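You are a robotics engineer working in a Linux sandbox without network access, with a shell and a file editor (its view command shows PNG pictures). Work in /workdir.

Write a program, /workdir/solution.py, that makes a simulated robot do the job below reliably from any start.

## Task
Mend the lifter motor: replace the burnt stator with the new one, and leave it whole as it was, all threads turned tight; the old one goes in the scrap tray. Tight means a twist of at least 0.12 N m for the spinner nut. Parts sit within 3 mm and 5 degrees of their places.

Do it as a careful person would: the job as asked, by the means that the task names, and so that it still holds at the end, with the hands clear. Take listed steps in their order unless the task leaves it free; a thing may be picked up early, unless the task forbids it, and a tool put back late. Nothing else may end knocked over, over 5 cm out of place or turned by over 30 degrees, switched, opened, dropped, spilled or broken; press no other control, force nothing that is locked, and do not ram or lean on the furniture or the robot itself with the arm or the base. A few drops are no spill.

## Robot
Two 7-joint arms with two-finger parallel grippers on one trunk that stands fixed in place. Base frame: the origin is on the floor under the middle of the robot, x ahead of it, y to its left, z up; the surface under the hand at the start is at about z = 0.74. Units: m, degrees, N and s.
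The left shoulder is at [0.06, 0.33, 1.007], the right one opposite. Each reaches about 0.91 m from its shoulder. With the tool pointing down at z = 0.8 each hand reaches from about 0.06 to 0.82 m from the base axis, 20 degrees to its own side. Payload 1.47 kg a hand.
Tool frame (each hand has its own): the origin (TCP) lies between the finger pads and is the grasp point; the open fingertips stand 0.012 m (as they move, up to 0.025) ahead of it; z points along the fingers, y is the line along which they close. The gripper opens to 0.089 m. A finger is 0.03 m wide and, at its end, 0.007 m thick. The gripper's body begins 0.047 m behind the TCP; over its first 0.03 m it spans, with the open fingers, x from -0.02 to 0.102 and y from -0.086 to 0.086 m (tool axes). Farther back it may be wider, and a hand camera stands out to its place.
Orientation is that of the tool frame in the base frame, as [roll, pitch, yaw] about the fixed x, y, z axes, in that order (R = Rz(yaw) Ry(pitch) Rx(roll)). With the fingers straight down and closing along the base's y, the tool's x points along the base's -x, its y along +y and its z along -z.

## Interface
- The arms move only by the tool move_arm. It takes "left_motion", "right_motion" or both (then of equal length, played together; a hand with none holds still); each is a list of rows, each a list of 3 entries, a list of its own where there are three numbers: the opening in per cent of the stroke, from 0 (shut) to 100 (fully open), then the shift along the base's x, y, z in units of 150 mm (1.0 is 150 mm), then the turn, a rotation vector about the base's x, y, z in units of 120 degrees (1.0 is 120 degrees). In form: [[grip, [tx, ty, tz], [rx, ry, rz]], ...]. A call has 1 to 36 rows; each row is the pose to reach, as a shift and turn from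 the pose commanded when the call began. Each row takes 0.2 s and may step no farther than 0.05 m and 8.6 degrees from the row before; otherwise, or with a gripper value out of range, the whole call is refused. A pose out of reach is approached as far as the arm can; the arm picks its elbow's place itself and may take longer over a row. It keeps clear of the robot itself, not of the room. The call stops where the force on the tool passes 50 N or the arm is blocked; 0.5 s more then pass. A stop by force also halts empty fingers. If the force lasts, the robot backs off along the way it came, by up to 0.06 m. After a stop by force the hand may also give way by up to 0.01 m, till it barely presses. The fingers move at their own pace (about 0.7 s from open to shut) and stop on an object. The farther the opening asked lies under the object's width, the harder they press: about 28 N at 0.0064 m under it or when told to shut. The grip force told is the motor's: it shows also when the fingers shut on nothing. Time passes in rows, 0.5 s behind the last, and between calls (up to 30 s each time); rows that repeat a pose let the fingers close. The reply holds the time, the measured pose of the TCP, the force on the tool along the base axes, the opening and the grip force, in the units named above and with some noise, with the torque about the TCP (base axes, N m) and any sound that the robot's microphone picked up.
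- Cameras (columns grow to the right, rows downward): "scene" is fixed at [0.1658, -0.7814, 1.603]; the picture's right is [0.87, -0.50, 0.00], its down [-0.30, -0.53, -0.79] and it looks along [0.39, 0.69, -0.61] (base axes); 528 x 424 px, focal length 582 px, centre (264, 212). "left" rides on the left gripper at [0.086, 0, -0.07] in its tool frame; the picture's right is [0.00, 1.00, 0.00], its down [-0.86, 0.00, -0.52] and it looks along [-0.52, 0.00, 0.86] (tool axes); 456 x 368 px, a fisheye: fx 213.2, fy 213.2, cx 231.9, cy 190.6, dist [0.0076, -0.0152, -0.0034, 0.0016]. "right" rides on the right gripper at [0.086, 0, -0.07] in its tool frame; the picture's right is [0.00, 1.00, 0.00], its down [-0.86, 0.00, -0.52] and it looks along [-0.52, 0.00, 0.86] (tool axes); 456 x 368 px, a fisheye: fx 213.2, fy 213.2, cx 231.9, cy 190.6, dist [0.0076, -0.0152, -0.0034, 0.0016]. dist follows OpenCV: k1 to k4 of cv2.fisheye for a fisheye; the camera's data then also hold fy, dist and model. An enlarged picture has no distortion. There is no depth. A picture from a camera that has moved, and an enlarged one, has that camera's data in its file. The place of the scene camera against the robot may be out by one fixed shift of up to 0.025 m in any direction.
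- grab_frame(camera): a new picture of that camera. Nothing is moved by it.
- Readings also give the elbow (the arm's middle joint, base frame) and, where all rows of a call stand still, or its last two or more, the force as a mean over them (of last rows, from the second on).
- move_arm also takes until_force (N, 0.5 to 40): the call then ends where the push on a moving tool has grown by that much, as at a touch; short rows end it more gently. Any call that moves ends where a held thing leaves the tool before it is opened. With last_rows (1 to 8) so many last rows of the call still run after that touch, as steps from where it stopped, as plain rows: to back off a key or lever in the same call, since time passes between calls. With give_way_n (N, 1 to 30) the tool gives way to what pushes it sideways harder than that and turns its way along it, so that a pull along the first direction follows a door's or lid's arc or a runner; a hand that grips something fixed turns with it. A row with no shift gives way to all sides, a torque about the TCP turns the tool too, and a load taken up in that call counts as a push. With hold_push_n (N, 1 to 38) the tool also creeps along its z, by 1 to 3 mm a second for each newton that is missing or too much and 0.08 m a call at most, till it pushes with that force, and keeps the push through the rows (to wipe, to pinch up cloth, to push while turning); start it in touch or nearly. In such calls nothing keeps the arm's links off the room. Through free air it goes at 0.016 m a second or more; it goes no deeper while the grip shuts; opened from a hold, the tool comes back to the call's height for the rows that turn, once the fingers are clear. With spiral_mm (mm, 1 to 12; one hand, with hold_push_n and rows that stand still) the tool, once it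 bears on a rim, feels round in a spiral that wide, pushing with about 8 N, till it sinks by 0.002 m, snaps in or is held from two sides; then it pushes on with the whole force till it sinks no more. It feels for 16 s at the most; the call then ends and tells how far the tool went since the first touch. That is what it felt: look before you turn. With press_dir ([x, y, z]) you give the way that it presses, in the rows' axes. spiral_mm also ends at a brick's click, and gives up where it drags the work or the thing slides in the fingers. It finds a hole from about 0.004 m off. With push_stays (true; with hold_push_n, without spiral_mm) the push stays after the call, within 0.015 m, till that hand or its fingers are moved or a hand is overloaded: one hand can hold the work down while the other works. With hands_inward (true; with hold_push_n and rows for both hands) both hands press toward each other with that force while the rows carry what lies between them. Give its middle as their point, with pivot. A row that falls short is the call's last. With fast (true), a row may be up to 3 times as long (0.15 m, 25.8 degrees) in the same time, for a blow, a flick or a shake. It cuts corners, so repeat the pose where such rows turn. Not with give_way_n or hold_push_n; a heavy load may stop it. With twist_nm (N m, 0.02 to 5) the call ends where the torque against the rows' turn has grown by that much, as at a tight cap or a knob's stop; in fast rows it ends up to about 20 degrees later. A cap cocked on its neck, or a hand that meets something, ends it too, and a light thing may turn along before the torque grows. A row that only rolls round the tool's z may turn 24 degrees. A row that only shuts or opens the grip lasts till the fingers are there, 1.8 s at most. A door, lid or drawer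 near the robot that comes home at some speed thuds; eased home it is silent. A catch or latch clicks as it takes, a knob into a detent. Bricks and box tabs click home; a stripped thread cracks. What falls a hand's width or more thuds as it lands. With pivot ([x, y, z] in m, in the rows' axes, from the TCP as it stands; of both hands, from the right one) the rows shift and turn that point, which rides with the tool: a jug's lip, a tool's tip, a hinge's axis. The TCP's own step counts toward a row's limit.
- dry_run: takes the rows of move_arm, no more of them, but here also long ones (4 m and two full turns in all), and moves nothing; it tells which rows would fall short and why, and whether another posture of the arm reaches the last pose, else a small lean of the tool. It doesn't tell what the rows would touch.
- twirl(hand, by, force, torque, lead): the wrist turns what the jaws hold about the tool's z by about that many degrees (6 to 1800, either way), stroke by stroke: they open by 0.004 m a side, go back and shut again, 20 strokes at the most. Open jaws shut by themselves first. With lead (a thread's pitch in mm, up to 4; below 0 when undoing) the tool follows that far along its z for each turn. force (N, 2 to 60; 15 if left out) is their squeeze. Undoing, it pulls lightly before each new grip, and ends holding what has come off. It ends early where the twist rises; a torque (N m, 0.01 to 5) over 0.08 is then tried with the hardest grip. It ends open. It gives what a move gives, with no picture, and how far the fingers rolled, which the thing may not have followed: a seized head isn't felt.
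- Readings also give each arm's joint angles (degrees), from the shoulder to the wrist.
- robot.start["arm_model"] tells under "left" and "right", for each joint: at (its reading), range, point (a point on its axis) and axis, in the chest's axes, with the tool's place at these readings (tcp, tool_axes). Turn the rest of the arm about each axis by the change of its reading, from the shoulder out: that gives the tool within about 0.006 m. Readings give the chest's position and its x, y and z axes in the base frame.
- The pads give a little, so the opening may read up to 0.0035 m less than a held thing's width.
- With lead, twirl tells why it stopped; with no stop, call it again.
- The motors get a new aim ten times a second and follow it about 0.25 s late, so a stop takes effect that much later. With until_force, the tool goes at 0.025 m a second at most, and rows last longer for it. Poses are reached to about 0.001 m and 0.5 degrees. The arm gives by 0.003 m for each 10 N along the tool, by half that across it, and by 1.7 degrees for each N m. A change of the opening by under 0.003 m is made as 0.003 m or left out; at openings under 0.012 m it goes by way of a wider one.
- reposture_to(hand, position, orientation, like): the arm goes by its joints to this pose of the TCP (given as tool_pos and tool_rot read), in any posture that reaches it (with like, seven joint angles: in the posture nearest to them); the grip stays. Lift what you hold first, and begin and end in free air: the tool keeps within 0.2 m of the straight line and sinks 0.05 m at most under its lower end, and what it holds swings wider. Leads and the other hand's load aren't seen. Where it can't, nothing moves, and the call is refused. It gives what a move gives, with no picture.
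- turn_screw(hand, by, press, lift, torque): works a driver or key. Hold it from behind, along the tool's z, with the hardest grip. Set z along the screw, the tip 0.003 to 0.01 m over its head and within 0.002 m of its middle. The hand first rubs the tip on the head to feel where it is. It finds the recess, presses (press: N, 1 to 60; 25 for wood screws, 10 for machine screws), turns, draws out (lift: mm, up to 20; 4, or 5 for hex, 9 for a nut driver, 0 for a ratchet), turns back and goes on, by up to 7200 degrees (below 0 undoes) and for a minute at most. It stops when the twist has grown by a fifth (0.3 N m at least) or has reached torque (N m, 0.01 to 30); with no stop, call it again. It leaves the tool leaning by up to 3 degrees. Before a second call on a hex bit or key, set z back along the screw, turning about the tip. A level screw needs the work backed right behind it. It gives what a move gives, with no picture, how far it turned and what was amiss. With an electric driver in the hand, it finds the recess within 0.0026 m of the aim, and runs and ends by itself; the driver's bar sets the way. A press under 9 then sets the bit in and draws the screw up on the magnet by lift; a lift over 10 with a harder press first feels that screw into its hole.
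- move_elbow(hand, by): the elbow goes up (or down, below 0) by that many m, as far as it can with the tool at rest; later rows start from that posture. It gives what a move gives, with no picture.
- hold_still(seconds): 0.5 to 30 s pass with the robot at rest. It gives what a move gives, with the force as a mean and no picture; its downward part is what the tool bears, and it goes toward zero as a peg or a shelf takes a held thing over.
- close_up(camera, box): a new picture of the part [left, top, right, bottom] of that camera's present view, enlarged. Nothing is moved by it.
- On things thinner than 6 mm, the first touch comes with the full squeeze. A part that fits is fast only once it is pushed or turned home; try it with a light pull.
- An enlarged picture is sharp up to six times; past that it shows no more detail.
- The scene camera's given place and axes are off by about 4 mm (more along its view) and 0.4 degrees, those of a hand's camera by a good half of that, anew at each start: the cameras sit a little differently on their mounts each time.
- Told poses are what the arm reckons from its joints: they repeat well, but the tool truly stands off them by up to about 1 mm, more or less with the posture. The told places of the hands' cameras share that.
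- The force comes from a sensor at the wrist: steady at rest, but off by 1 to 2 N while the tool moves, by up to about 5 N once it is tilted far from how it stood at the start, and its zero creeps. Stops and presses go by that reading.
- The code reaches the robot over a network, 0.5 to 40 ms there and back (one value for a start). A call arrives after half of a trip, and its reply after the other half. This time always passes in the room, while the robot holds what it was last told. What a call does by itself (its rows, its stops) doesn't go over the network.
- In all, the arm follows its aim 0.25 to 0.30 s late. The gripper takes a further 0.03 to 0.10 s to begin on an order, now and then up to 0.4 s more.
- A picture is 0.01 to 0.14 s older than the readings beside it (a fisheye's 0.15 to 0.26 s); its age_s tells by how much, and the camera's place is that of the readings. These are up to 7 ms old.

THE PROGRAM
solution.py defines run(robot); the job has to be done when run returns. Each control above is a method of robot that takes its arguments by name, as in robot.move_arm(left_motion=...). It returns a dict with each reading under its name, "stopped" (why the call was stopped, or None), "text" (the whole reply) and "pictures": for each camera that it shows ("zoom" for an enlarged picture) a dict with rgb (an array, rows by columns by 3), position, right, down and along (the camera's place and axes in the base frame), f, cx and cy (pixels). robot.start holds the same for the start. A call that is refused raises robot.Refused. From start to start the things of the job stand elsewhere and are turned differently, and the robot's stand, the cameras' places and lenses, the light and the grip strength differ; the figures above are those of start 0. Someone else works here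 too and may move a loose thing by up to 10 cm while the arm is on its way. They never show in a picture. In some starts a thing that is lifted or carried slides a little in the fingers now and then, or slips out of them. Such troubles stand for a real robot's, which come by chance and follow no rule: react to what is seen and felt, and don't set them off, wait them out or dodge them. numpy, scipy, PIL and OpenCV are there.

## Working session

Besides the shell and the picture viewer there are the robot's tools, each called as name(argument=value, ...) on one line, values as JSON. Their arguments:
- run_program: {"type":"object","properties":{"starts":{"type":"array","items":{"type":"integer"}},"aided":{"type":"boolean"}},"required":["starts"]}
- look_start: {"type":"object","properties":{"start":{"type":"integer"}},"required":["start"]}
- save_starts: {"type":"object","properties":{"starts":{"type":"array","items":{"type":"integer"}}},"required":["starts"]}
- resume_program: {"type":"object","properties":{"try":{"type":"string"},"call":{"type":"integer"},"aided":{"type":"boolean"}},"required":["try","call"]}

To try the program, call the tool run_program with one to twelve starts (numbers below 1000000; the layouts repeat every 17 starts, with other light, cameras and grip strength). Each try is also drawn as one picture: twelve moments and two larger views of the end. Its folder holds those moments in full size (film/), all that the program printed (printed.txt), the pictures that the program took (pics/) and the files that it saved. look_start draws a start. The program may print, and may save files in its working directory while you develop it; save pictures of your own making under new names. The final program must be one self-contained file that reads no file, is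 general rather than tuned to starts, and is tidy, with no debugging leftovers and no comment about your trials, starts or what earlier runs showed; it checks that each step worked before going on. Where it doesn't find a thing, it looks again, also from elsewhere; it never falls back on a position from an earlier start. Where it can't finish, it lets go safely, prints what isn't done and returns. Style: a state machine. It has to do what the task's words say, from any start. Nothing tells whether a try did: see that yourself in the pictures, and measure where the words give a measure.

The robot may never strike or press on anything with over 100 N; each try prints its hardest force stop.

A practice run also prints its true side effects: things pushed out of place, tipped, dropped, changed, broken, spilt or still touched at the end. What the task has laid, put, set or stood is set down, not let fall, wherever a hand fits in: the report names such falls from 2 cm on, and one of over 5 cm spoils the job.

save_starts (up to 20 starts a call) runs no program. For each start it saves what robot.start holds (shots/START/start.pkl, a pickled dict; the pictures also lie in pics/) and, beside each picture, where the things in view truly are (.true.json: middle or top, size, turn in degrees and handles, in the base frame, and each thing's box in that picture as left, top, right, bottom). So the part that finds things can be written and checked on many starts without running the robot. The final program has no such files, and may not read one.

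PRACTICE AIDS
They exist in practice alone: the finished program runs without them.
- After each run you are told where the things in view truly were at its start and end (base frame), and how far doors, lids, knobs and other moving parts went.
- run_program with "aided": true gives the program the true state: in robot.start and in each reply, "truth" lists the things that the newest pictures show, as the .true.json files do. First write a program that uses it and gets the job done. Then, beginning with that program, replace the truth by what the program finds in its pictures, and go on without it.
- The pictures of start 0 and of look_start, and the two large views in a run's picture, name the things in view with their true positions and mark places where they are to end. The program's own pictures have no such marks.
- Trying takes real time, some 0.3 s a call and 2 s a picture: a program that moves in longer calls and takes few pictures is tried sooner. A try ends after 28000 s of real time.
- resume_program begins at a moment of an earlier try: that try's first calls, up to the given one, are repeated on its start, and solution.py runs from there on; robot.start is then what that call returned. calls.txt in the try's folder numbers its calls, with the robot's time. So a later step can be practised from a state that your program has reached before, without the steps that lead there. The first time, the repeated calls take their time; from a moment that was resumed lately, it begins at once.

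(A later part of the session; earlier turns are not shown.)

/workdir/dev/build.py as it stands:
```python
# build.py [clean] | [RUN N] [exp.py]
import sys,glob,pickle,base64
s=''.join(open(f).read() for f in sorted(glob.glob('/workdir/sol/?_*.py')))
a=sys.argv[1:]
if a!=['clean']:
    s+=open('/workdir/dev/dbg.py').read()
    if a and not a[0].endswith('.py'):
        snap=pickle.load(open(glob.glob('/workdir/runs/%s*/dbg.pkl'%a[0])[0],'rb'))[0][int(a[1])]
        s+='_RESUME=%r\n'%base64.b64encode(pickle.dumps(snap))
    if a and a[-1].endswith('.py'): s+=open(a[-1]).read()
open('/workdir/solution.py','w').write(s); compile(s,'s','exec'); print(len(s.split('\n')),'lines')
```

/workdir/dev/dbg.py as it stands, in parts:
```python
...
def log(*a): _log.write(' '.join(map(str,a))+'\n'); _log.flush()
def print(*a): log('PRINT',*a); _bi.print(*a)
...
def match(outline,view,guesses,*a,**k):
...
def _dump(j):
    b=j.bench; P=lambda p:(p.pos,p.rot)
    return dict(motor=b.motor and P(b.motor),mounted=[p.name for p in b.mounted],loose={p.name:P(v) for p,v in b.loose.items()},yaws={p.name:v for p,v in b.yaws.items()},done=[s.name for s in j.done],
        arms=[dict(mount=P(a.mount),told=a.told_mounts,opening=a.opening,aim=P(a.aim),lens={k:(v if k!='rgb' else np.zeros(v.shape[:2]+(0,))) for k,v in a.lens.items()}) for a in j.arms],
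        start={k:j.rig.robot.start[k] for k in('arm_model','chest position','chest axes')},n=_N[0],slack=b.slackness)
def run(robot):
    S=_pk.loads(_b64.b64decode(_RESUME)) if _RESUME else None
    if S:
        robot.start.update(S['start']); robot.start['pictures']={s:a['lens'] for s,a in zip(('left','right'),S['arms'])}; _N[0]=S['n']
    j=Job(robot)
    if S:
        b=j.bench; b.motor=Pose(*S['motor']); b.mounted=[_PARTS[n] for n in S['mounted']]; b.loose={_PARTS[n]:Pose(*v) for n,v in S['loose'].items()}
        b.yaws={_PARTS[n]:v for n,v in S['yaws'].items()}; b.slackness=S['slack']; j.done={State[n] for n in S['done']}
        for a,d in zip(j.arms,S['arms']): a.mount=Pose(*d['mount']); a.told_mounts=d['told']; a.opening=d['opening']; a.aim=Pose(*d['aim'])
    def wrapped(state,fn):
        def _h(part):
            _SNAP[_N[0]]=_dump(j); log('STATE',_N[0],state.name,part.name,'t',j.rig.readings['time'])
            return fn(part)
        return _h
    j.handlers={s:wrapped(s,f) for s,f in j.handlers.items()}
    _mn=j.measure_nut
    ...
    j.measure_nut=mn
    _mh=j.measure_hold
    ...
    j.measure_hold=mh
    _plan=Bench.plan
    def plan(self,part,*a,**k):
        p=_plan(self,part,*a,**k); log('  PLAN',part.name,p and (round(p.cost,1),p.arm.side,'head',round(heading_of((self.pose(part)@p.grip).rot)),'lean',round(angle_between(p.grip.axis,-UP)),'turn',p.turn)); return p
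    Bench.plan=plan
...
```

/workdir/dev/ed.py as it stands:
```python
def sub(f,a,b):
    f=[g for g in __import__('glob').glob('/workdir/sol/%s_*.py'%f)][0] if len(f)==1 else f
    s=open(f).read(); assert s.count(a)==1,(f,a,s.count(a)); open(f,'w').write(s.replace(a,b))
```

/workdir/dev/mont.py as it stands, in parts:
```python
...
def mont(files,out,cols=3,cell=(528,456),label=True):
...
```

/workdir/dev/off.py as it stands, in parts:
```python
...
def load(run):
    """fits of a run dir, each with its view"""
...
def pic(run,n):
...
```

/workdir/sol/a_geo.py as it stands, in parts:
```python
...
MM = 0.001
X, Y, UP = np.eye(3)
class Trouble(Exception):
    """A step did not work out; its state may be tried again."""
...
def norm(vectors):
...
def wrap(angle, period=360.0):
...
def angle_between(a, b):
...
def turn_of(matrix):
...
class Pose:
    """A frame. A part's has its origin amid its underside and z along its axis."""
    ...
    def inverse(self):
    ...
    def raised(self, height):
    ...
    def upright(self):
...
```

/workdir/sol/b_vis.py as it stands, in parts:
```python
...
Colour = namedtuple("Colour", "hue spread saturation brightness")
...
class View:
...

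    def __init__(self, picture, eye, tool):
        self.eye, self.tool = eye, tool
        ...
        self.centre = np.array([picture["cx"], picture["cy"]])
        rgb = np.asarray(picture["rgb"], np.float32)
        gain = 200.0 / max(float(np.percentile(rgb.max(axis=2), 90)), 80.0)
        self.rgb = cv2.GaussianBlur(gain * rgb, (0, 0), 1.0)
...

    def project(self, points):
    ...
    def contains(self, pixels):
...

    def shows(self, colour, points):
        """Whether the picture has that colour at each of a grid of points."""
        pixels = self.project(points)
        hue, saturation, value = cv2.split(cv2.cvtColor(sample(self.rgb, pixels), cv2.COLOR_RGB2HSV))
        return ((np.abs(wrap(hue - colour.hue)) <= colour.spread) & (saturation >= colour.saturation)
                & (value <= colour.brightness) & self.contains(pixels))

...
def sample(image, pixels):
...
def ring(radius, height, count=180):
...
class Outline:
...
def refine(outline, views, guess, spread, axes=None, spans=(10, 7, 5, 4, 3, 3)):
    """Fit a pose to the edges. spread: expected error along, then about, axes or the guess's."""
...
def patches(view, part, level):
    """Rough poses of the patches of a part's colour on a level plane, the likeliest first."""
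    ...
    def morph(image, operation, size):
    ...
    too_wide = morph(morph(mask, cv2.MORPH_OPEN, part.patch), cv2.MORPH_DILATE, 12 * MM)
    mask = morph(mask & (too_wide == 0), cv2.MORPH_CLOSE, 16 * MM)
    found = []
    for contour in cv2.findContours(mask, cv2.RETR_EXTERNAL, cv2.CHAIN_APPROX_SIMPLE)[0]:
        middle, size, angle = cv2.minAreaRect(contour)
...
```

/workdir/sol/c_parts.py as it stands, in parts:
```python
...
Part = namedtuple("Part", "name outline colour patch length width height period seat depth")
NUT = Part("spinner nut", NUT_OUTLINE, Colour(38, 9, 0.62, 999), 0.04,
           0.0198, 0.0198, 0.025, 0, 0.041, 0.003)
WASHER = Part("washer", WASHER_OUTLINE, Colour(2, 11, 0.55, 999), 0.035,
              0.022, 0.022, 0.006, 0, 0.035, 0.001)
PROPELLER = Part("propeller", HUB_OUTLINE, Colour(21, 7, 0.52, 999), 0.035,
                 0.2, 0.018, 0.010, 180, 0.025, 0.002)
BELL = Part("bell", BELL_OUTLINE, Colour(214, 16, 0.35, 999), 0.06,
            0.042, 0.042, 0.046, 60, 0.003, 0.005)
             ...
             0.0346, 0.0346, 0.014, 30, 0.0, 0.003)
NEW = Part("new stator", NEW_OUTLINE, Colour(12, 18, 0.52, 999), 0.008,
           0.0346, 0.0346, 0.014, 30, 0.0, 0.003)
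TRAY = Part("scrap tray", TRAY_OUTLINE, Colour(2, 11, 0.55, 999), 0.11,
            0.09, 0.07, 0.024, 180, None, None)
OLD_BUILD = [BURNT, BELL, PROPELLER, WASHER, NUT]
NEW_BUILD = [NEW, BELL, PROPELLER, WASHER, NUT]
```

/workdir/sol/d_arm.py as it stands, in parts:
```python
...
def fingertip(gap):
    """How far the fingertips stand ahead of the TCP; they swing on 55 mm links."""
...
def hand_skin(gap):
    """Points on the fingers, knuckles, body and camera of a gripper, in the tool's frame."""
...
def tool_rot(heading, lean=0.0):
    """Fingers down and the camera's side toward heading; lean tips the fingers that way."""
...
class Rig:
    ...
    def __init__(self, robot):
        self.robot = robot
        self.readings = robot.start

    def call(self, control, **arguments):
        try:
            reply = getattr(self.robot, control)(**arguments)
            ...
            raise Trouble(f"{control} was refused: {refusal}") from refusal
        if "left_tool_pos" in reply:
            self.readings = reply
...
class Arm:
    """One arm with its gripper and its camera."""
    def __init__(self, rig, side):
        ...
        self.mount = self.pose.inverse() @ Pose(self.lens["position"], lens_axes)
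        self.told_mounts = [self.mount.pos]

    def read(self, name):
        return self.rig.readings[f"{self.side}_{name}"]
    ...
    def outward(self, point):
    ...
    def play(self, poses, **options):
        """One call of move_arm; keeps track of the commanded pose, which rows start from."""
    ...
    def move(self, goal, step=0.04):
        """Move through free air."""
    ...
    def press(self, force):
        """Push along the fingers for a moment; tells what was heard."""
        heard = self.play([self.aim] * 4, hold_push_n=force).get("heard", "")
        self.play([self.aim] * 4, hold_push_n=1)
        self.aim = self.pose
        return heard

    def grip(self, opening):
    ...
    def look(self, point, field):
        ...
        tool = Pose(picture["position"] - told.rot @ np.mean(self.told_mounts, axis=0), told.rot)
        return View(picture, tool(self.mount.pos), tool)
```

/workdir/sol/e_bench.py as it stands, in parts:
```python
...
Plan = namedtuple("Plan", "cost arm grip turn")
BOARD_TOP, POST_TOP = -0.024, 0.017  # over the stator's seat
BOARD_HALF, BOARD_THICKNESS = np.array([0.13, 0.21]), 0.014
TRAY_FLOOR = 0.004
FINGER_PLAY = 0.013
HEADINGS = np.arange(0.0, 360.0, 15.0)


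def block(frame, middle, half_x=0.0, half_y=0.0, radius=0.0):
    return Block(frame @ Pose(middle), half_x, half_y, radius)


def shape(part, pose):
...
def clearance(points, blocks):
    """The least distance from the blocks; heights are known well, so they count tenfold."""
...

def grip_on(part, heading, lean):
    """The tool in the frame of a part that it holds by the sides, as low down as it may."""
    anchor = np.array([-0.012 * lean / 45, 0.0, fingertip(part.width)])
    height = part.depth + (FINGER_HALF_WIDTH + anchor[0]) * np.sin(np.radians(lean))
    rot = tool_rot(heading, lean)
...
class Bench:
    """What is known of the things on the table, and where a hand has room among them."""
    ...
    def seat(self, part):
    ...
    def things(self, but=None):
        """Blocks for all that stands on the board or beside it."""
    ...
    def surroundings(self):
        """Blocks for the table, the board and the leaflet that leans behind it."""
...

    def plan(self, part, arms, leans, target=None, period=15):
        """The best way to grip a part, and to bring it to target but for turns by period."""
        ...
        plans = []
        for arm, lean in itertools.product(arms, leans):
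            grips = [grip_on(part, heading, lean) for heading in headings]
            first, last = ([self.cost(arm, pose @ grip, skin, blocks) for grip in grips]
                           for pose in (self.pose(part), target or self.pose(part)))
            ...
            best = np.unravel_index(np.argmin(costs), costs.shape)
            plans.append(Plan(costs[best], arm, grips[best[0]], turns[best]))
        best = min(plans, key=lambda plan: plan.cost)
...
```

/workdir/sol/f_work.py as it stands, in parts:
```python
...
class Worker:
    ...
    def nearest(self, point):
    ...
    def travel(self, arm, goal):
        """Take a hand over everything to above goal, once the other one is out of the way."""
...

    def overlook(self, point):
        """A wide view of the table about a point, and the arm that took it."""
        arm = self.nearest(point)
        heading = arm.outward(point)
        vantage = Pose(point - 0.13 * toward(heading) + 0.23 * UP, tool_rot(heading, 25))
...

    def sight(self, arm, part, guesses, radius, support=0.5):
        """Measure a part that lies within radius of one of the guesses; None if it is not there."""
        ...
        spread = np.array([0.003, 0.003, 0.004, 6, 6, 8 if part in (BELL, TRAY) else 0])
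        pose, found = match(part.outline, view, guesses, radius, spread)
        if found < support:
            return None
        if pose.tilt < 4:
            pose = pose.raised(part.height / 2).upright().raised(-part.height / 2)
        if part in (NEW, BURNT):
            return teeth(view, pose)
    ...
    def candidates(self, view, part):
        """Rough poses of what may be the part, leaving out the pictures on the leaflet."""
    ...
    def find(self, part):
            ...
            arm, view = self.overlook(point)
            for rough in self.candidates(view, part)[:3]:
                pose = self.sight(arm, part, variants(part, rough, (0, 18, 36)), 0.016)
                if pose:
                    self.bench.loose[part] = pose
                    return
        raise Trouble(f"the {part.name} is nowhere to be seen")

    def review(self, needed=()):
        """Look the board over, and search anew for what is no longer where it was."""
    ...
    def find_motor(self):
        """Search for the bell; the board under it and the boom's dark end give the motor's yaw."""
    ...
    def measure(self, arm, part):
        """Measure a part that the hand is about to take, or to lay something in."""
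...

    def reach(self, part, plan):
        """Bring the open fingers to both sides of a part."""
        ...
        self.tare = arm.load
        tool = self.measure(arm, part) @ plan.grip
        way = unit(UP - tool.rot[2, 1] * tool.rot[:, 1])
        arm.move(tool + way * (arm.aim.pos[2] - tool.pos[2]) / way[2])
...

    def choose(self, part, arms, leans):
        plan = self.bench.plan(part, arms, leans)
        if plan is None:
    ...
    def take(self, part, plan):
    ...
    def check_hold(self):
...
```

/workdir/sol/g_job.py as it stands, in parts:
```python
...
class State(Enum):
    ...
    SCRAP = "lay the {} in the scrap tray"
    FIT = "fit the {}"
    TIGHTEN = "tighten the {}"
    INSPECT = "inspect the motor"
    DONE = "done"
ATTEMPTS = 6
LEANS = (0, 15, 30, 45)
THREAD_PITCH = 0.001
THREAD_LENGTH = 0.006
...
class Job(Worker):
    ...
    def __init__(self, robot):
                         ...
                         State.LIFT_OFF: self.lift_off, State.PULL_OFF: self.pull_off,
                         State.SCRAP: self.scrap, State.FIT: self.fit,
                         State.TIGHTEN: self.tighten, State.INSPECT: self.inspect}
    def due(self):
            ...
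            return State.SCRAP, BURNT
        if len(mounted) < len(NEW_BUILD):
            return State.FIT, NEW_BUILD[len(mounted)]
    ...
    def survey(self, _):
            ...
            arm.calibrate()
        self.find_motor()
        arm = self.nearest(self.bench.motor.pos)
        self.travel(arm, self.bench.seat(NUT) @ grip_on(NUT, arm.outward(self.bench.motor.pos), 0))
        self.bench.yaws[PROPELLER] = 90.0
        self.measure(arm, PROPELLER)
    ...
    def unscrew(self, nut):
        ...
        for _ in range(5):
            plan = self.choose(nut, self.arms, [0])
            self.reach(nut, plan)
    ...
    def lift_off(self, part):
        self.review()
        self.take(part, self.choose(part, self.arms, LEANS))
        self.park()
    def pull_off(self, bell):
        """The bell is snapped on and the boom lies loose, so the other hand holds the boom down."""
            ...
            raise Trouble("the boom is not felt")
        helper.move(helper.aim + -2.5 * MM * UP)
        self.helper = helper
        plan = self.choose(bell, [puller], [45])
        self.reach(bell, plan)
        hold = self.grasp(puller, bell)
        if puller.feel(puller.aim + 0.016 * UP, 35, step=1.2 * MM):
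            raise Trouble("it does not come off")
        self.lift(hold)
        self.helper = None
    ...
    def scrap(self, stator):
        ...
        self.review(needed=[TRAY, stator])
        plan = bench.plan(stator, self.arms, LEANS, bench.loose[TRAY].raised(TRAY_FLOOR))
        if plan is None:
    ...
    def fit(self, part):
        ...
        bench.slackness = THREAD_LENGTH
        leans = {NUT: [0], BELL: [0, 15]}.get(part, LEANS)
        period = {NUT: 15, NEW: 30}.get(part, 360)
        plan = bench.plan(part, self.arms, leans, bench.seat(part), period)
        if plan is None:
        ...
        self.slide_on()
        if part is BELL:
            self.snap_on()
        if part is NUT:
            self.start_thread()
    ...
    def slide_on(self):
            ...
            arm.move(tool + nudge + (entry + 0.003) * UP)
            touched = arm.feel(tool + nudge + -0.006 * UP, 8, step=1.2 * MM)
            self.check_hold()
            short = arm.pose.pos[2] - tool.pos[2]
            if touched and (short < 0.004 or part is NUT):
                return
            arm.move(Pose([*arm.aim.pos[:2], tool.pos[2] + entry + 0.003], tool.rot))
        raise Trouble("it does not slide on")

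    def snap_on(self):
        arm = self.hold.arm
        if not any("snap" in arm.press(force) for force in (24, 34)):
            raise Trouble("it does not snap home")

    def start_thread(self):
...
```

View /workdir/m.png

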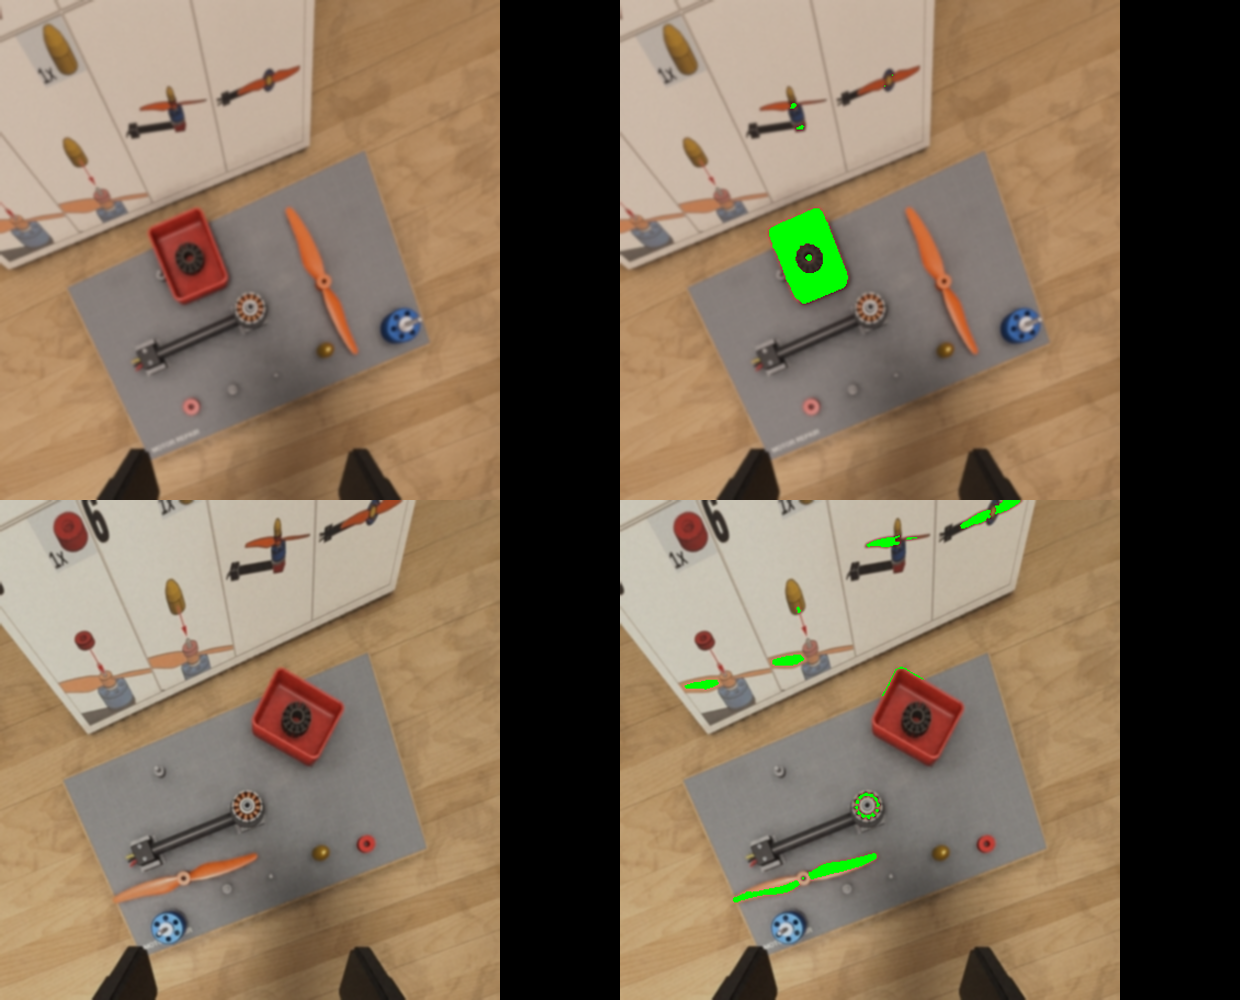

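```bash
cd /workdir; cat > dev/t5.py <<'EOF'
exec(open('/workdir/dev/off.py').read())
P={p.name:p for p in OLD_BUILD+[NEW,TRAY]}
def hsv(c): return cv2.cvtColor(c.astype(np.float32)[None],cv2.COLOR_RGB2HSV)[0]
import collections
for bal in (0,1):
  S=collections.defaultdict(list)
  for d in sorted(glob.glob('runs/020_*'))+['runs/017_start6']:
    snap,_=pickle.load(open(d+'/dbg.pkl','rb'))
    for n,s in snap.items():
        if not s['motor'] or 'SURVEY' not in s['done']: continue
        try: v=pic(d.split('/')[-1],n+1)
        except Exception: continue
        if v.eye[2]<1.03: continue
        m=Pose(*s['motor']); g=np.array(list(itertools.product(np.linspace(-.11,.11,12),np.linspace(-.19,.19,20),[BOARD_TOP])))
        def col(pts):
            px=v.project(pts); return sample(v.rgb,px[None])[0][v.contains(px)]
        grey=np.median(col(m(g)),axis=0); k=grey.mean()/grey if bal else np.ones(3)
        S['grey'].append((grey/grey.mean())[None]); 
        S['board'].append(hsv(col(m(g))*k)[::7])
        S['wood'].append(hsv(col(m(np.array([(x,y,-.038) for x in np.linspace(-.12,.08,8) for y in (-.25,-.28,.25)])))*k))
        for nm,p in s['loose'].items():
            p=Pose(*p); part=P[nm]
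            pts={'washer':ring(.0075,.006,12),'spinner nut':ring(.005,.016,12),'bell':ring(.0185,.0178,18),'scrap tray':ring(.026,.004,12),'new stator':ring(.0125,.013,36),'burnt stator':ring(.0125,.013,36),
             'propeller':np.array([(x,0,.005) for x in np.r_[np.linspace(.02,.085,8),-np.linspace(.02,.085,8)]])}[nm]
            c=col(p(pts))
            if len(c): S[nm].append(hsv(c*k))
  print('balance',bal)
  for k,a in S.items():
    if k=='grey': a=np.concatenate(a); print(k,a.min(0),a.max(0)); continue
    med=np.array([np.median(np.c_[wrap(x[:,0]-20)+20 if k!='bell' else x[:,0],x[:,1:]],axis=0) for x in a]); a=np.concatenate(a); a[:,0]=wrap(a[:,0]-20)+20 if k!='bell' else a[:,0]
    q=lambda x,f:' '.join(f%y for y in np.percentile(x,[2,10,50,90,98]))
    print('%-13s'%k,len(med),'H',q(a[:,0],'%.0f'),'| S',q(a[:,1],'%.2f'),'| V',q(a[:,2],'%.0f'),' || med H',q(med[:,0],'%.0f'),'S',q(med[:,1],'%.2f'))
EOF
python dev/t5.py
```

```text
balance 0
grey [0.9855 0.9702 0.9168] [1.0856 1.0161 0.9991]
board         111 H -44 -13 22 153 171 | S 0.02 0.02 0.05 0.30 0.73 | V 79 96 130 144 196  || med H -27 -23 28 161 165 S 0.03 0.03 0.04 0.10 0.13
wood          111 H 5 28 32 38 39 | S 0.29 0.38 0.43 0.49 0.77 | V 45 148 168 189 197  || med H 30 30 33 38 39 S 0.38 0.39 0.43 0.45 0.49
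scrap tray    111 H 3 4 5 9 34 | S 0.25 0.53 0.71 0.75 0.79 | V 52 124 159 180 188  || med H 4 4 5 6 17 S 0.49 0.66 0.71 0.73 0.79
new stator    58 H 17 19 22 25 27 | S 0.20 0.36 0.53 0.66 0.70 | V 83 93 115 136 150  || med H 18 19 22 23 24 S 0.30 0.37 0.57 0.60 0.61
spinner nut   102 H 33 35 39 42 44 | S 0.41 0.60 0.70 0.78 0.79 | V 87 96 117 151 166  || med H 36 36 39 42 42 S 0.63 0.64 0.70 0.76 0.77
washer        86 H 2 2 4 6 7 | S 0.33 0.40 0.67 0.72 0.73 | V 150 157 178 196 208  || med H 2 2 4 6 6 S 0.36 0.40 0.69 0.70 0.71
propeller     70 H 17 20 21 24 29 | S 0.07 0.42 0.70 0.79 0.82 | V 120 186 202 215 219  || med H 20 20 21 23 26 S 0.20 0.61 0.69 0.73 0.79
bell          30 H 196 203 210 218 301 | S 0.03 0.31 0.46 0.62 0.66 | V 103 114 154 184 203  || med H 198 205 210 218 220 S 0.31 0.39 0.48 0.58 0.59
burnt stator  1 H 23 25 26 27 29 | S 0.14 0.15 0.17 0.20 0.20 | V 34 36 48 54 57  || med H 26 26 26 26 26 S 0.17 0.17 0.17 0.17 0.17
balance 1
grey [0.9855 0.9702 0.9168] [1.0856 1.0161 0.9991]
board         111 H -158 -146 170 193 198 | S 0.00 0.01 0.03 0.28 0.71 | V 77 94 128 140 185  || med H -142 20 172 186 189 S 0.01 0.01 0.03 0.04 0.05
wood          111 H 5 32 36 38 40 | S 0.22 0.36 0.38 0.44 0.75 | V 42 143 163 181 188  || med H 33 34 36 37 38 S 0.36 0.37 0.38 0.41 0.42
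scrap tray    111 H 3 4 5 7 34 | S 0.14 0.52 0.69 0.73 0.76 | V 50 117 153 174 180  || med H 4 4 5 5 13 S 0.40 0.66 0.69 0.72 0.75
new stator    58 H 19 20 22 27 34 | S 0.15 0.32 0.50 0.62 0.68 | V 81 90 110 130 142  || med H 20 21 23 26 32 S 0.26 0.35 0.51 0.57 0.58
spinner nut   102 H 37 39 41 43 45 | S 0.36 0.56 0.68 0.76 0.78 | V 86 95 112 144 162  || med H 39 40 41 42 43 S 0.58 0.60 0.68 0.74 0.76
washer        86 H 2 3 4 4 5 | S 0.26 0.32 0.65 0.70 0.72 | V 146 152 170 185 199  || med H 3 3 4 4 5 S 0.28 0.32 0.65 0.69 0.70
propeller     70 H 20 20 23 26 157 | S 0.04 0.38 0.67 0.78 0.82 | V 116 182 194 210 219  || med H 21 21 23 24 64 S 0.14 0.58 0.67 0.70 0.78
bell          30 H 202 205 210 216 217 | S 0.09 0.35 0.49 0.64 0.68 | V 105 116 159 190 207  || med H 205 206 211 216 216 S 0.41 0.45 0.51 0.60 0.62
burnt stator  1 H 23 25 26 28 30 | S 0.12 0.13 0.15 0.17 0.18 | V 34 36 47 53 56  || med H 26 26 26 26 26 S 0.15 0.15 0.15 0.15 0.15
```

```bash
cd /workdir; python - <<'EOF'
exec(open('dev/ed.py').read())
# --- colours
sub('b','''    def __init__(self, picture, eye, tool):''','''    def __init__(self, picture, eye, tool, balance=1.0):''')
sub('b','''        rgb = np.asarray(picture["rgb"], np.float32)
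''','''        rgb = (picture["rgb"] * np.asarray(balance)).astype(np.float32)
''')
sub('b','''    def shows(self, colour, points):''','''    def balance(self, points):
        """Make grey what most of the points show; tells the gains."""
        grey = np.median(sample(self.rgb, self.project(points)[None])[0], axis=0) + 1.0
        self.rgb *= grey.mean() / grey
        return grey.mean() / grey

    def shows(self, colour, points):''')
sub('b','''cv2.MORPH_CLOSE, 16 * MM)''','''cv2.MORPH_CLOSE, 16 * MM)
    if part.length > 0.1:
        mask = morph(mask, cv2.MORPH_DILATE, 20 * MM)''') if False else None
sub('c','Colour(38, 9, 0.62, 999)','Colour(41, 9, 0.54, 999)')
sub('c','Colour(2, 11, 0.55, 999), 0.035','Colour(3, 10, 0.22, 999), 0.035')
sub('c','Colour(21, 7, 0.52, 999)','Colour(21, 7, 0.33, 999)')
sub('c','Colour(214, 16, 0.35, 999)','Colour(212, 18, 0.25, 999)')
sub('c','Colour(12, 18, 0.52, 999)','Colour(16, 13, 0.38, 999)')
sub('c','Colour(2, 11, 0.55, 999), 0.11','Colour(3, 10, 0.35, 999), 0.11')
sub('d','''        self.told_mounts = [self.mount.pos]
''','''        self.told_mounts = [self.mount.pos]
        self.balance = np.ones(3)
''')
sub('d','''tool(self.mount.pos), tool)''','''tool(self.mount.pos), tool, self.balance)''')
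EOF
cat > dev/t5.py <<'EOF'
exec(open('/workdir/dev/off.py').read())
P={p.name:p for p in OLD_BUILD+[NEW,TRAY]}
import collections
R=collections.defaultdict(list); ims=[]
for d in sorted(glob.glob('runs/020_*'))+['runs/017_start6']:
    snap,_=pickle.load(open(d+'/dbg.pkl','rb')); last=None
    for n,s in snap.items():
        if not s['motor'] or 'SURVEY' not in s['done']: continue
        try: v=pic(d.split('/')[-1],n+1)
        except Exception: continue
        if v.eye[2]<1.03: continue
        m=Pose(*s['motor']); g=np.array(list(itertools.product(np.linspace(-.11,.11,12),np.linspace(-.19,.19,20),[BOARD_TOP])))
        v.balance(m(g)); lv=m.pos[2]+BOARD_TOP
        for nm,p in s['loose'].items():
            p=Pose(*p); part=P[nm]
            c=[q for q in patches(v,part,lv+min(part.height/2,.012)) if m.inverse()(q.pos)[0]<.145]
            dist=[norm((q.pos-p.pos)[:2]) for q in c]
            k=next((i for i,x in enumerate(dist) if x<0.014),-1); R[nm].append(k)
            if k!=0: print(d,n,nm,k,np.round(dist,3)[:4])
for k,a in R.items(): print(k,collections.Counter(a))
EOF
python dev/t5.py
```

```text
runs/020_start0 107 propeller -1 [0.059]
runs/020_start1 66 washer 1 [0.171 0.003 0.071]
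runs/020_start1 167 washer 1 [0.376 0.004 0.394 0.071]
runs/020_start1 188 washer 1 [0.377 0.004 0.071 0.396]
runs/020_start1 216 washer 1 [0.38  0.006 0.069 0.398]
runs/020_start1 242 washer 1 [0.376 0.003 0.394 0.156]
runs/020_start1 296 washer 1 [0.144 0.003 0.13  0.148]
runs/020_start11 66 new stator 1 [0.344 0.004 0.103]
runs/020_start11 190 washer 1 [0.1   0.003 0.223]
runs/020_start13 24 new stator -1 [0.457 0.291]
runs/020_start13 61 new stator -1 [0.455 0.288]
runs/020_start13 82 new stator -1 [0.288]
runs/020_start13 106 new stator -1 []
runs/020_start13 137 new stator -1 []
runs/020_start13 137 propeller -1 [0.046 0.233]
runs/020_start13 161 new stator -1 [0.457]
runs/020_start13 161 propeller -1 [0.047 0.233]
runs/020_start2 181 washer 1 [0.192 0.002 0.308 0.199]
runs/020_start2 292 washer 1 [0.193 0.001 0.198 0.308]
runs/020_start2 317 washer 1 [0.192 0.002 0.308 0.199]
runs/020_start4 24 new stator -1 [0.304]
runs/020_start4 62 new stator -1 [0.306]
runs/020_start4 83 new stator -1 [0.301]
runs/020_start4 106 new stator -1 []
runs/020_start4 145 new stator -1 []
runs/020_start4 168 new stator -1 []
runs/020_start4 255 washer 1 [0.197 0.003 0.285]
runs/020_start4 277 washer 1 [0.198 0.003 0.149 0.286]
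runs/017_start6 125 washer 1 [0.15  0.001 0.155 0.298]
runs/017_start6 147 washer 1 [0.15  0.001 0.154 0.298]
runs/017_start6 147 propeller -1 [0.019 0.181]
runs/017_start6 169 washer 1 [0.149 0.002 0.298 0.156]
runs/017_start6 204 washer 1 [0.15  0.001 0.154 0.149]
scrap tray Counter({0: 111})
new stator Counter({0: 45, -1: 12, 1: 1})
spinner nut Counter({0: 102})
washer Counter({0: 70, 1: 16})
propeller Counter({0: 66, -1: 4})
bell Counter({0: 30})
burnt stator Counter({0: 1})
```

```bash
cd /workdir; cat > dev/t4.py <<'EOF'
exec(open('/workdir/dev/off.py').read())
ims=[]
for run,n,part in (('020_start13',62,NEW),('020_start4',63,NEW),('020_start1',168,WASHER),('017_start6',148,PROPELLER)):
    snap,_=pickle.load(open('runs/'+run+'/dbg.pkl','rb')); m=Pose(*snap[n-1]['motor'])
    v=pic(run,n); v.balance(m(np.array(list(itertools.product(np.linspace(-.11,.11,12),np.linspace(-.19,.19,20),[BOARD_TOP])))))
    im=np.clip(v.rgb[:,:,::-1],0,255).astype(np.uint8).copy(); ims.append(im)
    hue,s,val=cv2.split(cv2.cvtColor(v.rgb,cv2.COLOR_RGB2HSV)); c=part.colour
    k=(np.abs(wrap(hue-c.hue))<=c.spread)&(s>=c.saturation); im=im.copy(); im[k]=(0,255,0); ims.append(im)
mont(ims,'/workdir/m.png',4,(456,456))
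EOF
python dev/t4.py
```

```text
(no output)
```

View /workdir/m.png

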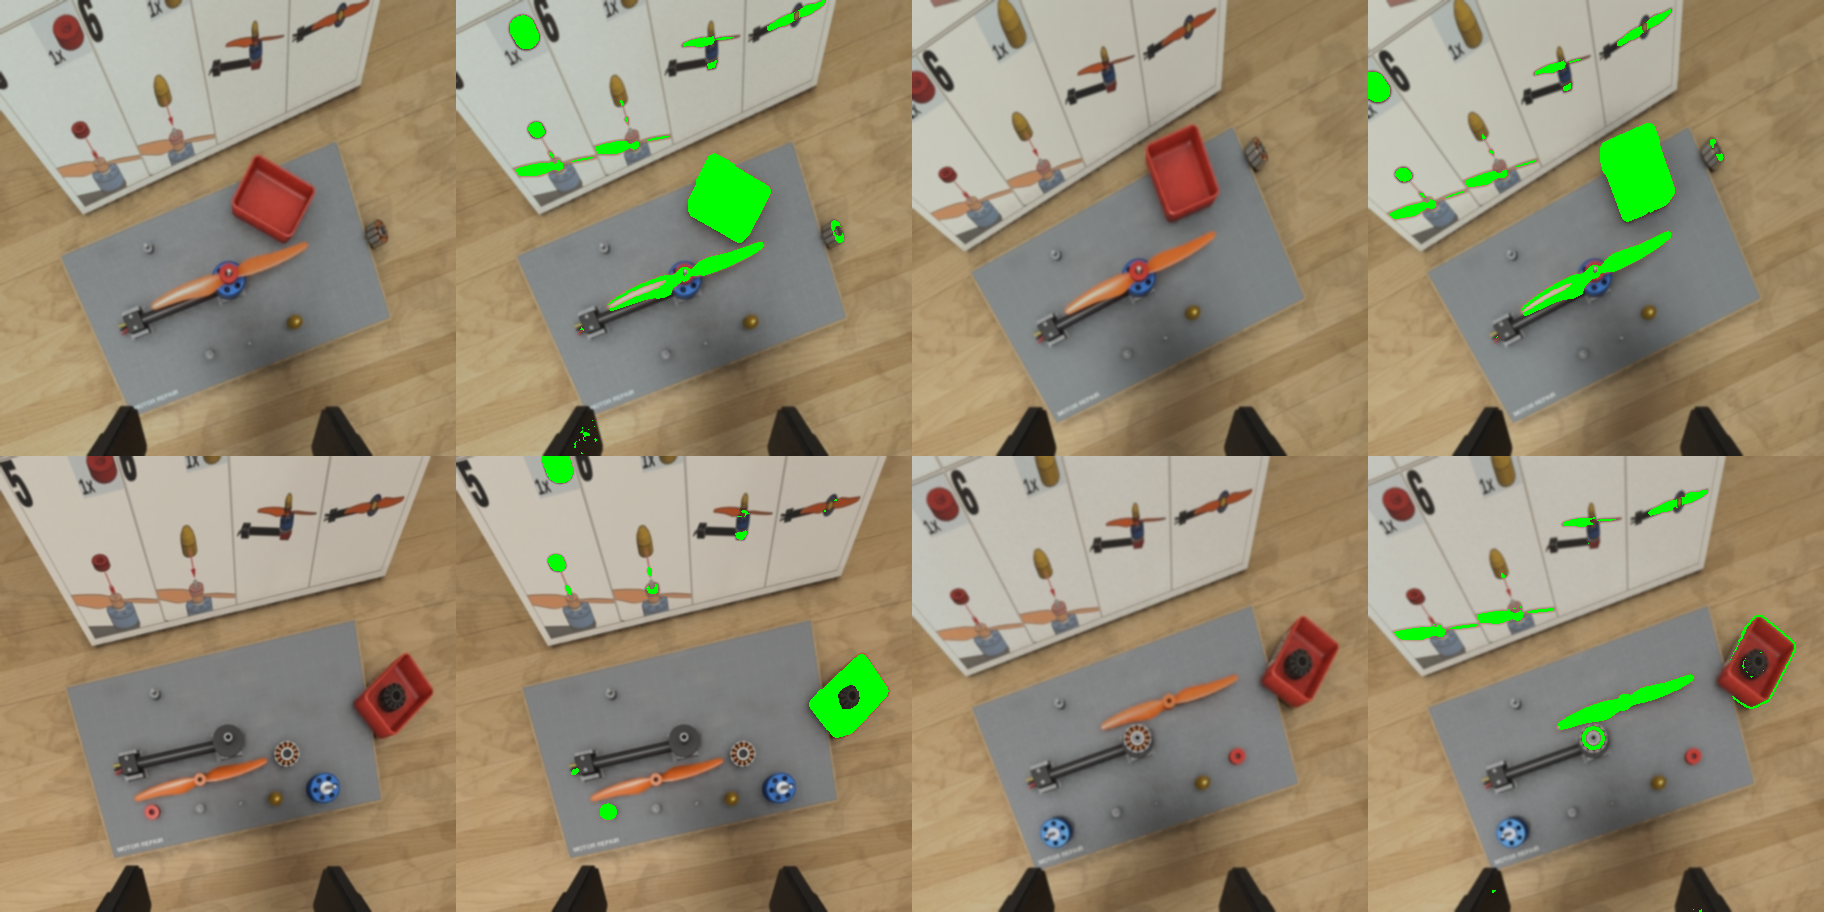

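```bash
cd /workdir; python - <<'EOF'
exec(open('dev/ed.py').read())
sub('c','Colour(16, 13, 0.38, 999), 0.008','Colour(16, 13, 0.38, 999), 0.014')
sub('b','''        grey = np.median(sample(self.rgb, self.project(points)[None])[0], axis=0) + 1.0
''','''        pixels = self.project(points)
        grey = np.median(sample(self.rgb, pixels[None])[0, self.contains(pixels)], axis=0) + 1.0
''')
# --- rig: sounds
sub('d','''        self.readings = robot.start

''','''        self.readings = robot.start
        self.heard = ""

''')
sub('d','''        if "left_tool_pos" in reply:''','''        self.heard += str(reply.get("heard", ""))
        if "left_tool_pos" in reply:''')
sub('d','''        """Push along the fingers for a moment; tells what was heard."""
        heard = self.play([self.aim] * 4, hold_push_n=force).get("heard", "")
        self.play([self.aim] * 4, hold_push_n=1)
        self.aim = self.pose
        return heard
''','''        """Push along the fingers for a moment, and ease off again."""
        for push in (force, 1):
            self.play([self.aim] * 5, hold_push_n=push)
            self.aim = self.pose
''')
# --- planner
sub('e','FINGER_PLAY = 0.013','FINGER_PLAY = 0.010')
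sub('e','''def grip_on(part, heading, lean):
    """The tool in the frame of a part that it holds by the sides, as low down as it may."""
    anchor = np.array([-0.012 * lean / 45, 0.0, fingertip(part.width)])
''','''def grip_on(part, heading, lean, offset=0.0):
    """The tool in the frame of a part that it holds by the sides, as low down as it may."""
    anchor = np.array([offset - 0.012 * lean / 45, 0.0, fingertip(part.width)])
''')
sub('e','''    def plan(self, part, arms, leans, target=None, period=15):''','''    def room(self, part, tool):
        """The clearance of a hand that is open for a part."""
        blocks = self.things(but=part) + self.surroundings()
        return clearance(tool(hand_skin(part.width + FINGER_PLAY)), blocks)

    def plan(self, part, arms, styles, target=None, period=15):''')
sub('e','''        for arm, lean in itertools.product(arms, leans):
            grips = [grip_on(part, heading, lean) for heading in headings]
''','''        for arm, (lean, offset) in itertools.product(arms, styles):
            grips = [grip_on(part, heading, lean, offset) for heading in headings]
''')
sub('e','''            plans.append(Plan(costs[best], arm,''','''            plans.append(Plan(costs[best] + 2000 * abs(offset), arm,''')
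sub('e','''HEADINGS = np.arange(0.0, 360.0, 15.0)
''','''HEADINGS = np.arange(0.0, 360.0, 15.0)
# Styles of grip: the fingers' lean, and how far the part sits off their middle.
CENTRED = [(0, 0.0)]
STEEP = CENTRED + [(15, 0.0), (0, -0.009), (0, 0.009)]
ANY_STYLE = STEEP + [(30, 0.0), (45, 0.0)]
BY_THE_BLADE = [(0, -0.04), (0, 0.04)]
''')
# --- worker
sub('f','''    def overlook(self, point):
        """A wide view of the table about a point, and the arm that took it."""
        arm = self.nearest(point)
''','''    def overlook(self, point, arm=None):
        """A wide view of the table about a point, and the arm that took it."""
        arm = arm or self.nearest(point)
''')
sub('f','''    def sight(self, arm, part, guesses, radius, support=0.5):''','''    def balance_colours(self, arm):
        """Take the camera's colour cast from the grey board."""
        board = self.bench.board()
        _, view = self.overlook(board.pos, arm)
        grid = itertools.product(*np.linspace(-0.9 * BOARD_HALF, 0.9 * BOARD_HALF, 15).T, [0.0])
        arm.balance = arm.balance * view.balance(board(list(grid)))

    def sight(self, arm, part, guesses, radius, support=0.55):''')
sub('f','''        pose, found = match(part.outline, view, guesses, radius, spread)
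        if found < support:
            return None
        if pose.tilt < 4:
            pose = pose.raised(part.height / 2).upright().raised(-part.height / 2)
''','''        free = match(part.outline, view, guesses, radius, spread)
        level = free.pose.raised(part.height / 2).upright().raised(-part.height / 2)
        flat = refine(part.outline, [view], level, spread * [1, 1, 1, 0, 0, 1])
        pose, found = flat if flat.support > free.support - 0.08 else free
        if found < support:
            return None
''')
sub('f','self.candidates(view, part)[:3]','self.candidates(view, part)[:4]')
sub('f','''        bench.loose[part] = pose
        if norm(turn_of(pose.rot @ expected.rot.T)) > 20:
            raise Trouble(f"the {part.name} lies otherwise than it seemed")
        return pose
''','''        bench.loose[part] = pose
        return pose
''')
sub('f','''        tool = self.measure(arm, part) @ plan.grip
        way = unit''','''        tool = self.aim_at(part, plan)
        way = unit''')
sub('f','''            tool = self.measure(arm, part) @ plan.grip
            arm.move(tool + 0.03 * way)''','''            tool = self.aim_at(part, plan)
            arm.move(tool + 0.03 * way)''')
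sub('f','''    def reach(self, part, plan):''','''    def aim_at(self, part, plan):
        """Measure a part; tells the tool pose for the planned grip, if that still holds good."""
        tool = self.measure(plan.arm, part) @ plan.grip
        if self.bench.room(part, tool) < 0.5 * MM or norm(turn_of(tool.rot @ plan.arm.aim.rot.T)) > 20:
            raise Trouble(f"the {part.name} lies otherwise than it seemed")
        return tool

    def reach(self, part, plan):''')
sub('f','''    def choose(self, part, arms, leans):
        plan = self.bench.plan(part, arms, leans)''','''    def choose(self, part, arms, styles):
        plan = self.bench.plan(part, arms, styles)''')
# --- job
sub('g','LEANS = (0, 15, 30, 45)\n','BELL_TOP = 0.0178\n')
s=open('sol/g_job.py').read()
s=s.replace('self.arms, [0])','self.arms, CENTRED)').replace('[puller], [45])','[puller], [(45, 0.0)])').replace('self.arms, LEANS, bench.loose','self.arms, ANY_STYLE, bench.loose')
open('sol/g_job.py','w').write(s)
sub('g','''        self.take(part, self.choose(part, self.arms, LEANS))''','''        by_blade = BY_THE_BLADE if part is PROPELLER else []
        self.take(part, self.choose(part, self.arms, ANY_STYLE + by_blade))''')
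sub('g','''        leans = {NUT: [0], BELL: [0, 15]}.get(part, LEANS)
''','')
sub('g','''bench.plan(part, self.arms, leans, bench.seat(part), period)''','''bench.plan(part, self.arms, CENTRED if part is NUT else ANY_STYLE, bench.seat(part), period)''')
sub('g','''        if part is BELL:
            self.snap_on()
''','')
sub('g','''    FIT = "fit the {}"
''','''    FIT = "fit the {}"
    SNAP = "snap the {} home"
''')
sub('g','State.SCRAP: self.scrap, State.FIT: self.fit,','State.SCRAP: self.scrap, State.FIT: self.fit, State.SNAP: self.snap,')
sub('g','''        if len(mounted) < len(NEW_BUILD):''','''        if BELL in mounted and State.SNAP not in self.done:
            return State.SNAP, BELL
        if len(mounted) < len(NEW_BUILD):''')
sub('g','''        self.find_motor()
        arm =''','''        self.find_motor()
        for arm in sorted(self.arms, key=lambda arm: arm is self.nearest(self.bench.motor.pos)):
            self.balance_colours(arm)
        arm =''') 
sub('g','''        arm = self.nearest(self.bench.motor.pos)
        self.travel(arm, self.bench.seat(NUT)''','''        self.travel(arm, self.bench.seat(NUT)''')
sub('g','''            touched = arm.feel(tool + nudge + -0.006 * UP, 8, step=1.2 * MM)
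            self.check_hold()
            short = arm.pose.pos[2] - tool.pos[2]
            if touched and (short < 0.004 or part is NUT):
                return
''','''            arm.feel(tool + nudge + -0.012 * UP, 7, step=1.2 * MM)
            self.check_hold()
            if arm.pose.pos[2] - tool.pos[2] < 0.004:
                return
''')
sub('g','''    def snap_on(self):
        arm = self.hold.arm
        if not any("snap" in arm.press(force) for force in (24, 34)):
            raise Trouble("it does not snap home")
''','''    def snap(self, bell):
        """The bell would slip in a grip, so the fingertips push on it, astride its collar."""
        bench = self.bench
        arm = self.nearest(bench.motor.pos)
        arm.opening = 0.023
        push = Pose(BELL_TOP * UP, tool_rot(arm.outward(bench.motor.pos))).raised(-fingertip(arm.opening))
        self.travel(arm, push + bench.seat(bell).pos + 0.04 * UP)
        push += self.measure(arm, bell).pos
        arm.move(push + 0.035 * UP)
        if not arm.feel(push + -0.012 * UP, 4, step=2.5 * MM) or arm.pose.pos[2] > push.pos[2] + 0.005:
            raise Trouble("the fingertips do not come down on it")
        for force in (26, 36):
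            arm.press(force)
            if "snap" in self.rig.heard.rpartition("pop")[2]:
                return self.done.add(State.SNAP)
        raise Trouble("no snap is heard")
''')
sub('g','''        helper.move(helper.aim + -2.5 * MM * UP)
''','''        helper.play([helper.aim + -0.009 * UP])
''')
sub('g','''        if puller.feel(puller.aim + 0.016 * UP, 35, step=1.2 * MM):
            raise Trouble("it does not come off")
''','''        puller.feel(puller.aim + 0.016 * UP, 35, step=0.8 * MM)
        if "pop" not in self.rig.heard:
            raise Trouble("it does not come off")
''')
sub('dev/dbg.py','''    _plan=Bench.plan''','''    _fd=j.find
    def fd(part):
        a=j.bench.loose.get(part); _fd(part); b=j.bench.loose[part]; log('  FOUND',part.name,b.pos,'tilt %.0f'%b.tilt,'was',a and np.round((a.pos-b.pos)/MM))
    j.find=fd
    _plan=Bench.plan''')
sub('dev/dbg.py',"told=a.told_mounts,","told=a.told_mounts,balance=a.balance,")
sub('dev/dbg.py',"a.opening=d['opening'];","a.opening=d['opening']; a.balance=d.get('balance',a.balance);")
sub('dev/dbg.py',"'lean',round(angle_between(p.grip.axis,-UP)),","'lean',round(angle_between(p.grip.axis,-UP)),'off',round(p.grip.inverse().pos[0]*1000),")
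EOF
cat > dev/x2.py <<'EOF'
def _EXPERIMENT(j):
    _feel=Arm.feel
    def feel(self,goal,force,step=1.5*MM):
        if force==35:
            for k in range(14):
                r=self.play([self.aim+1.0*MM*UP]); self.aim=self.aim
                log('    pull',k,r['left_tool_pos'],r['left_mean force'],r['right_mean force'])
            return False
        return _feel(self,goal,force,step)
    Arm.feel=feel
    j.pull_off(BELL)
EOF
grep STATE runs/020_start14/log.txt | head -6; python dev/build.py 020_start14 84 dev/x2.py
```

```text
STATE 0 SURVEY scrap tray t 0.0
STATE 20 UNSCREW spinner nut t 23.3
STATE 50 LIFT_OFF washer t 213.9
STATE 64 LIFT_OFF propeller t 243.8
STATE 82 PULL_OFF bell t 274.4
STATE 104 PULL_OFF bell t 315.4Traceback (most recent call last):
  File "/workdir/dev/build.py", line 8, in <module>
    snap=pickle.load(open(glob.glob('/workdir/runs/%s*/dbg.pkl'%a[0])[0],'rb'))[0][int(a[1])]
         ~~~~~~~~~~~~~~~~~~~~~~~~~~~~~~~~~~~~~~~~~~~~~~~~~~~~~~~~~~~~~~~~~~~~~~~~~^^^^^^^^^^^
KeyError: 84
```

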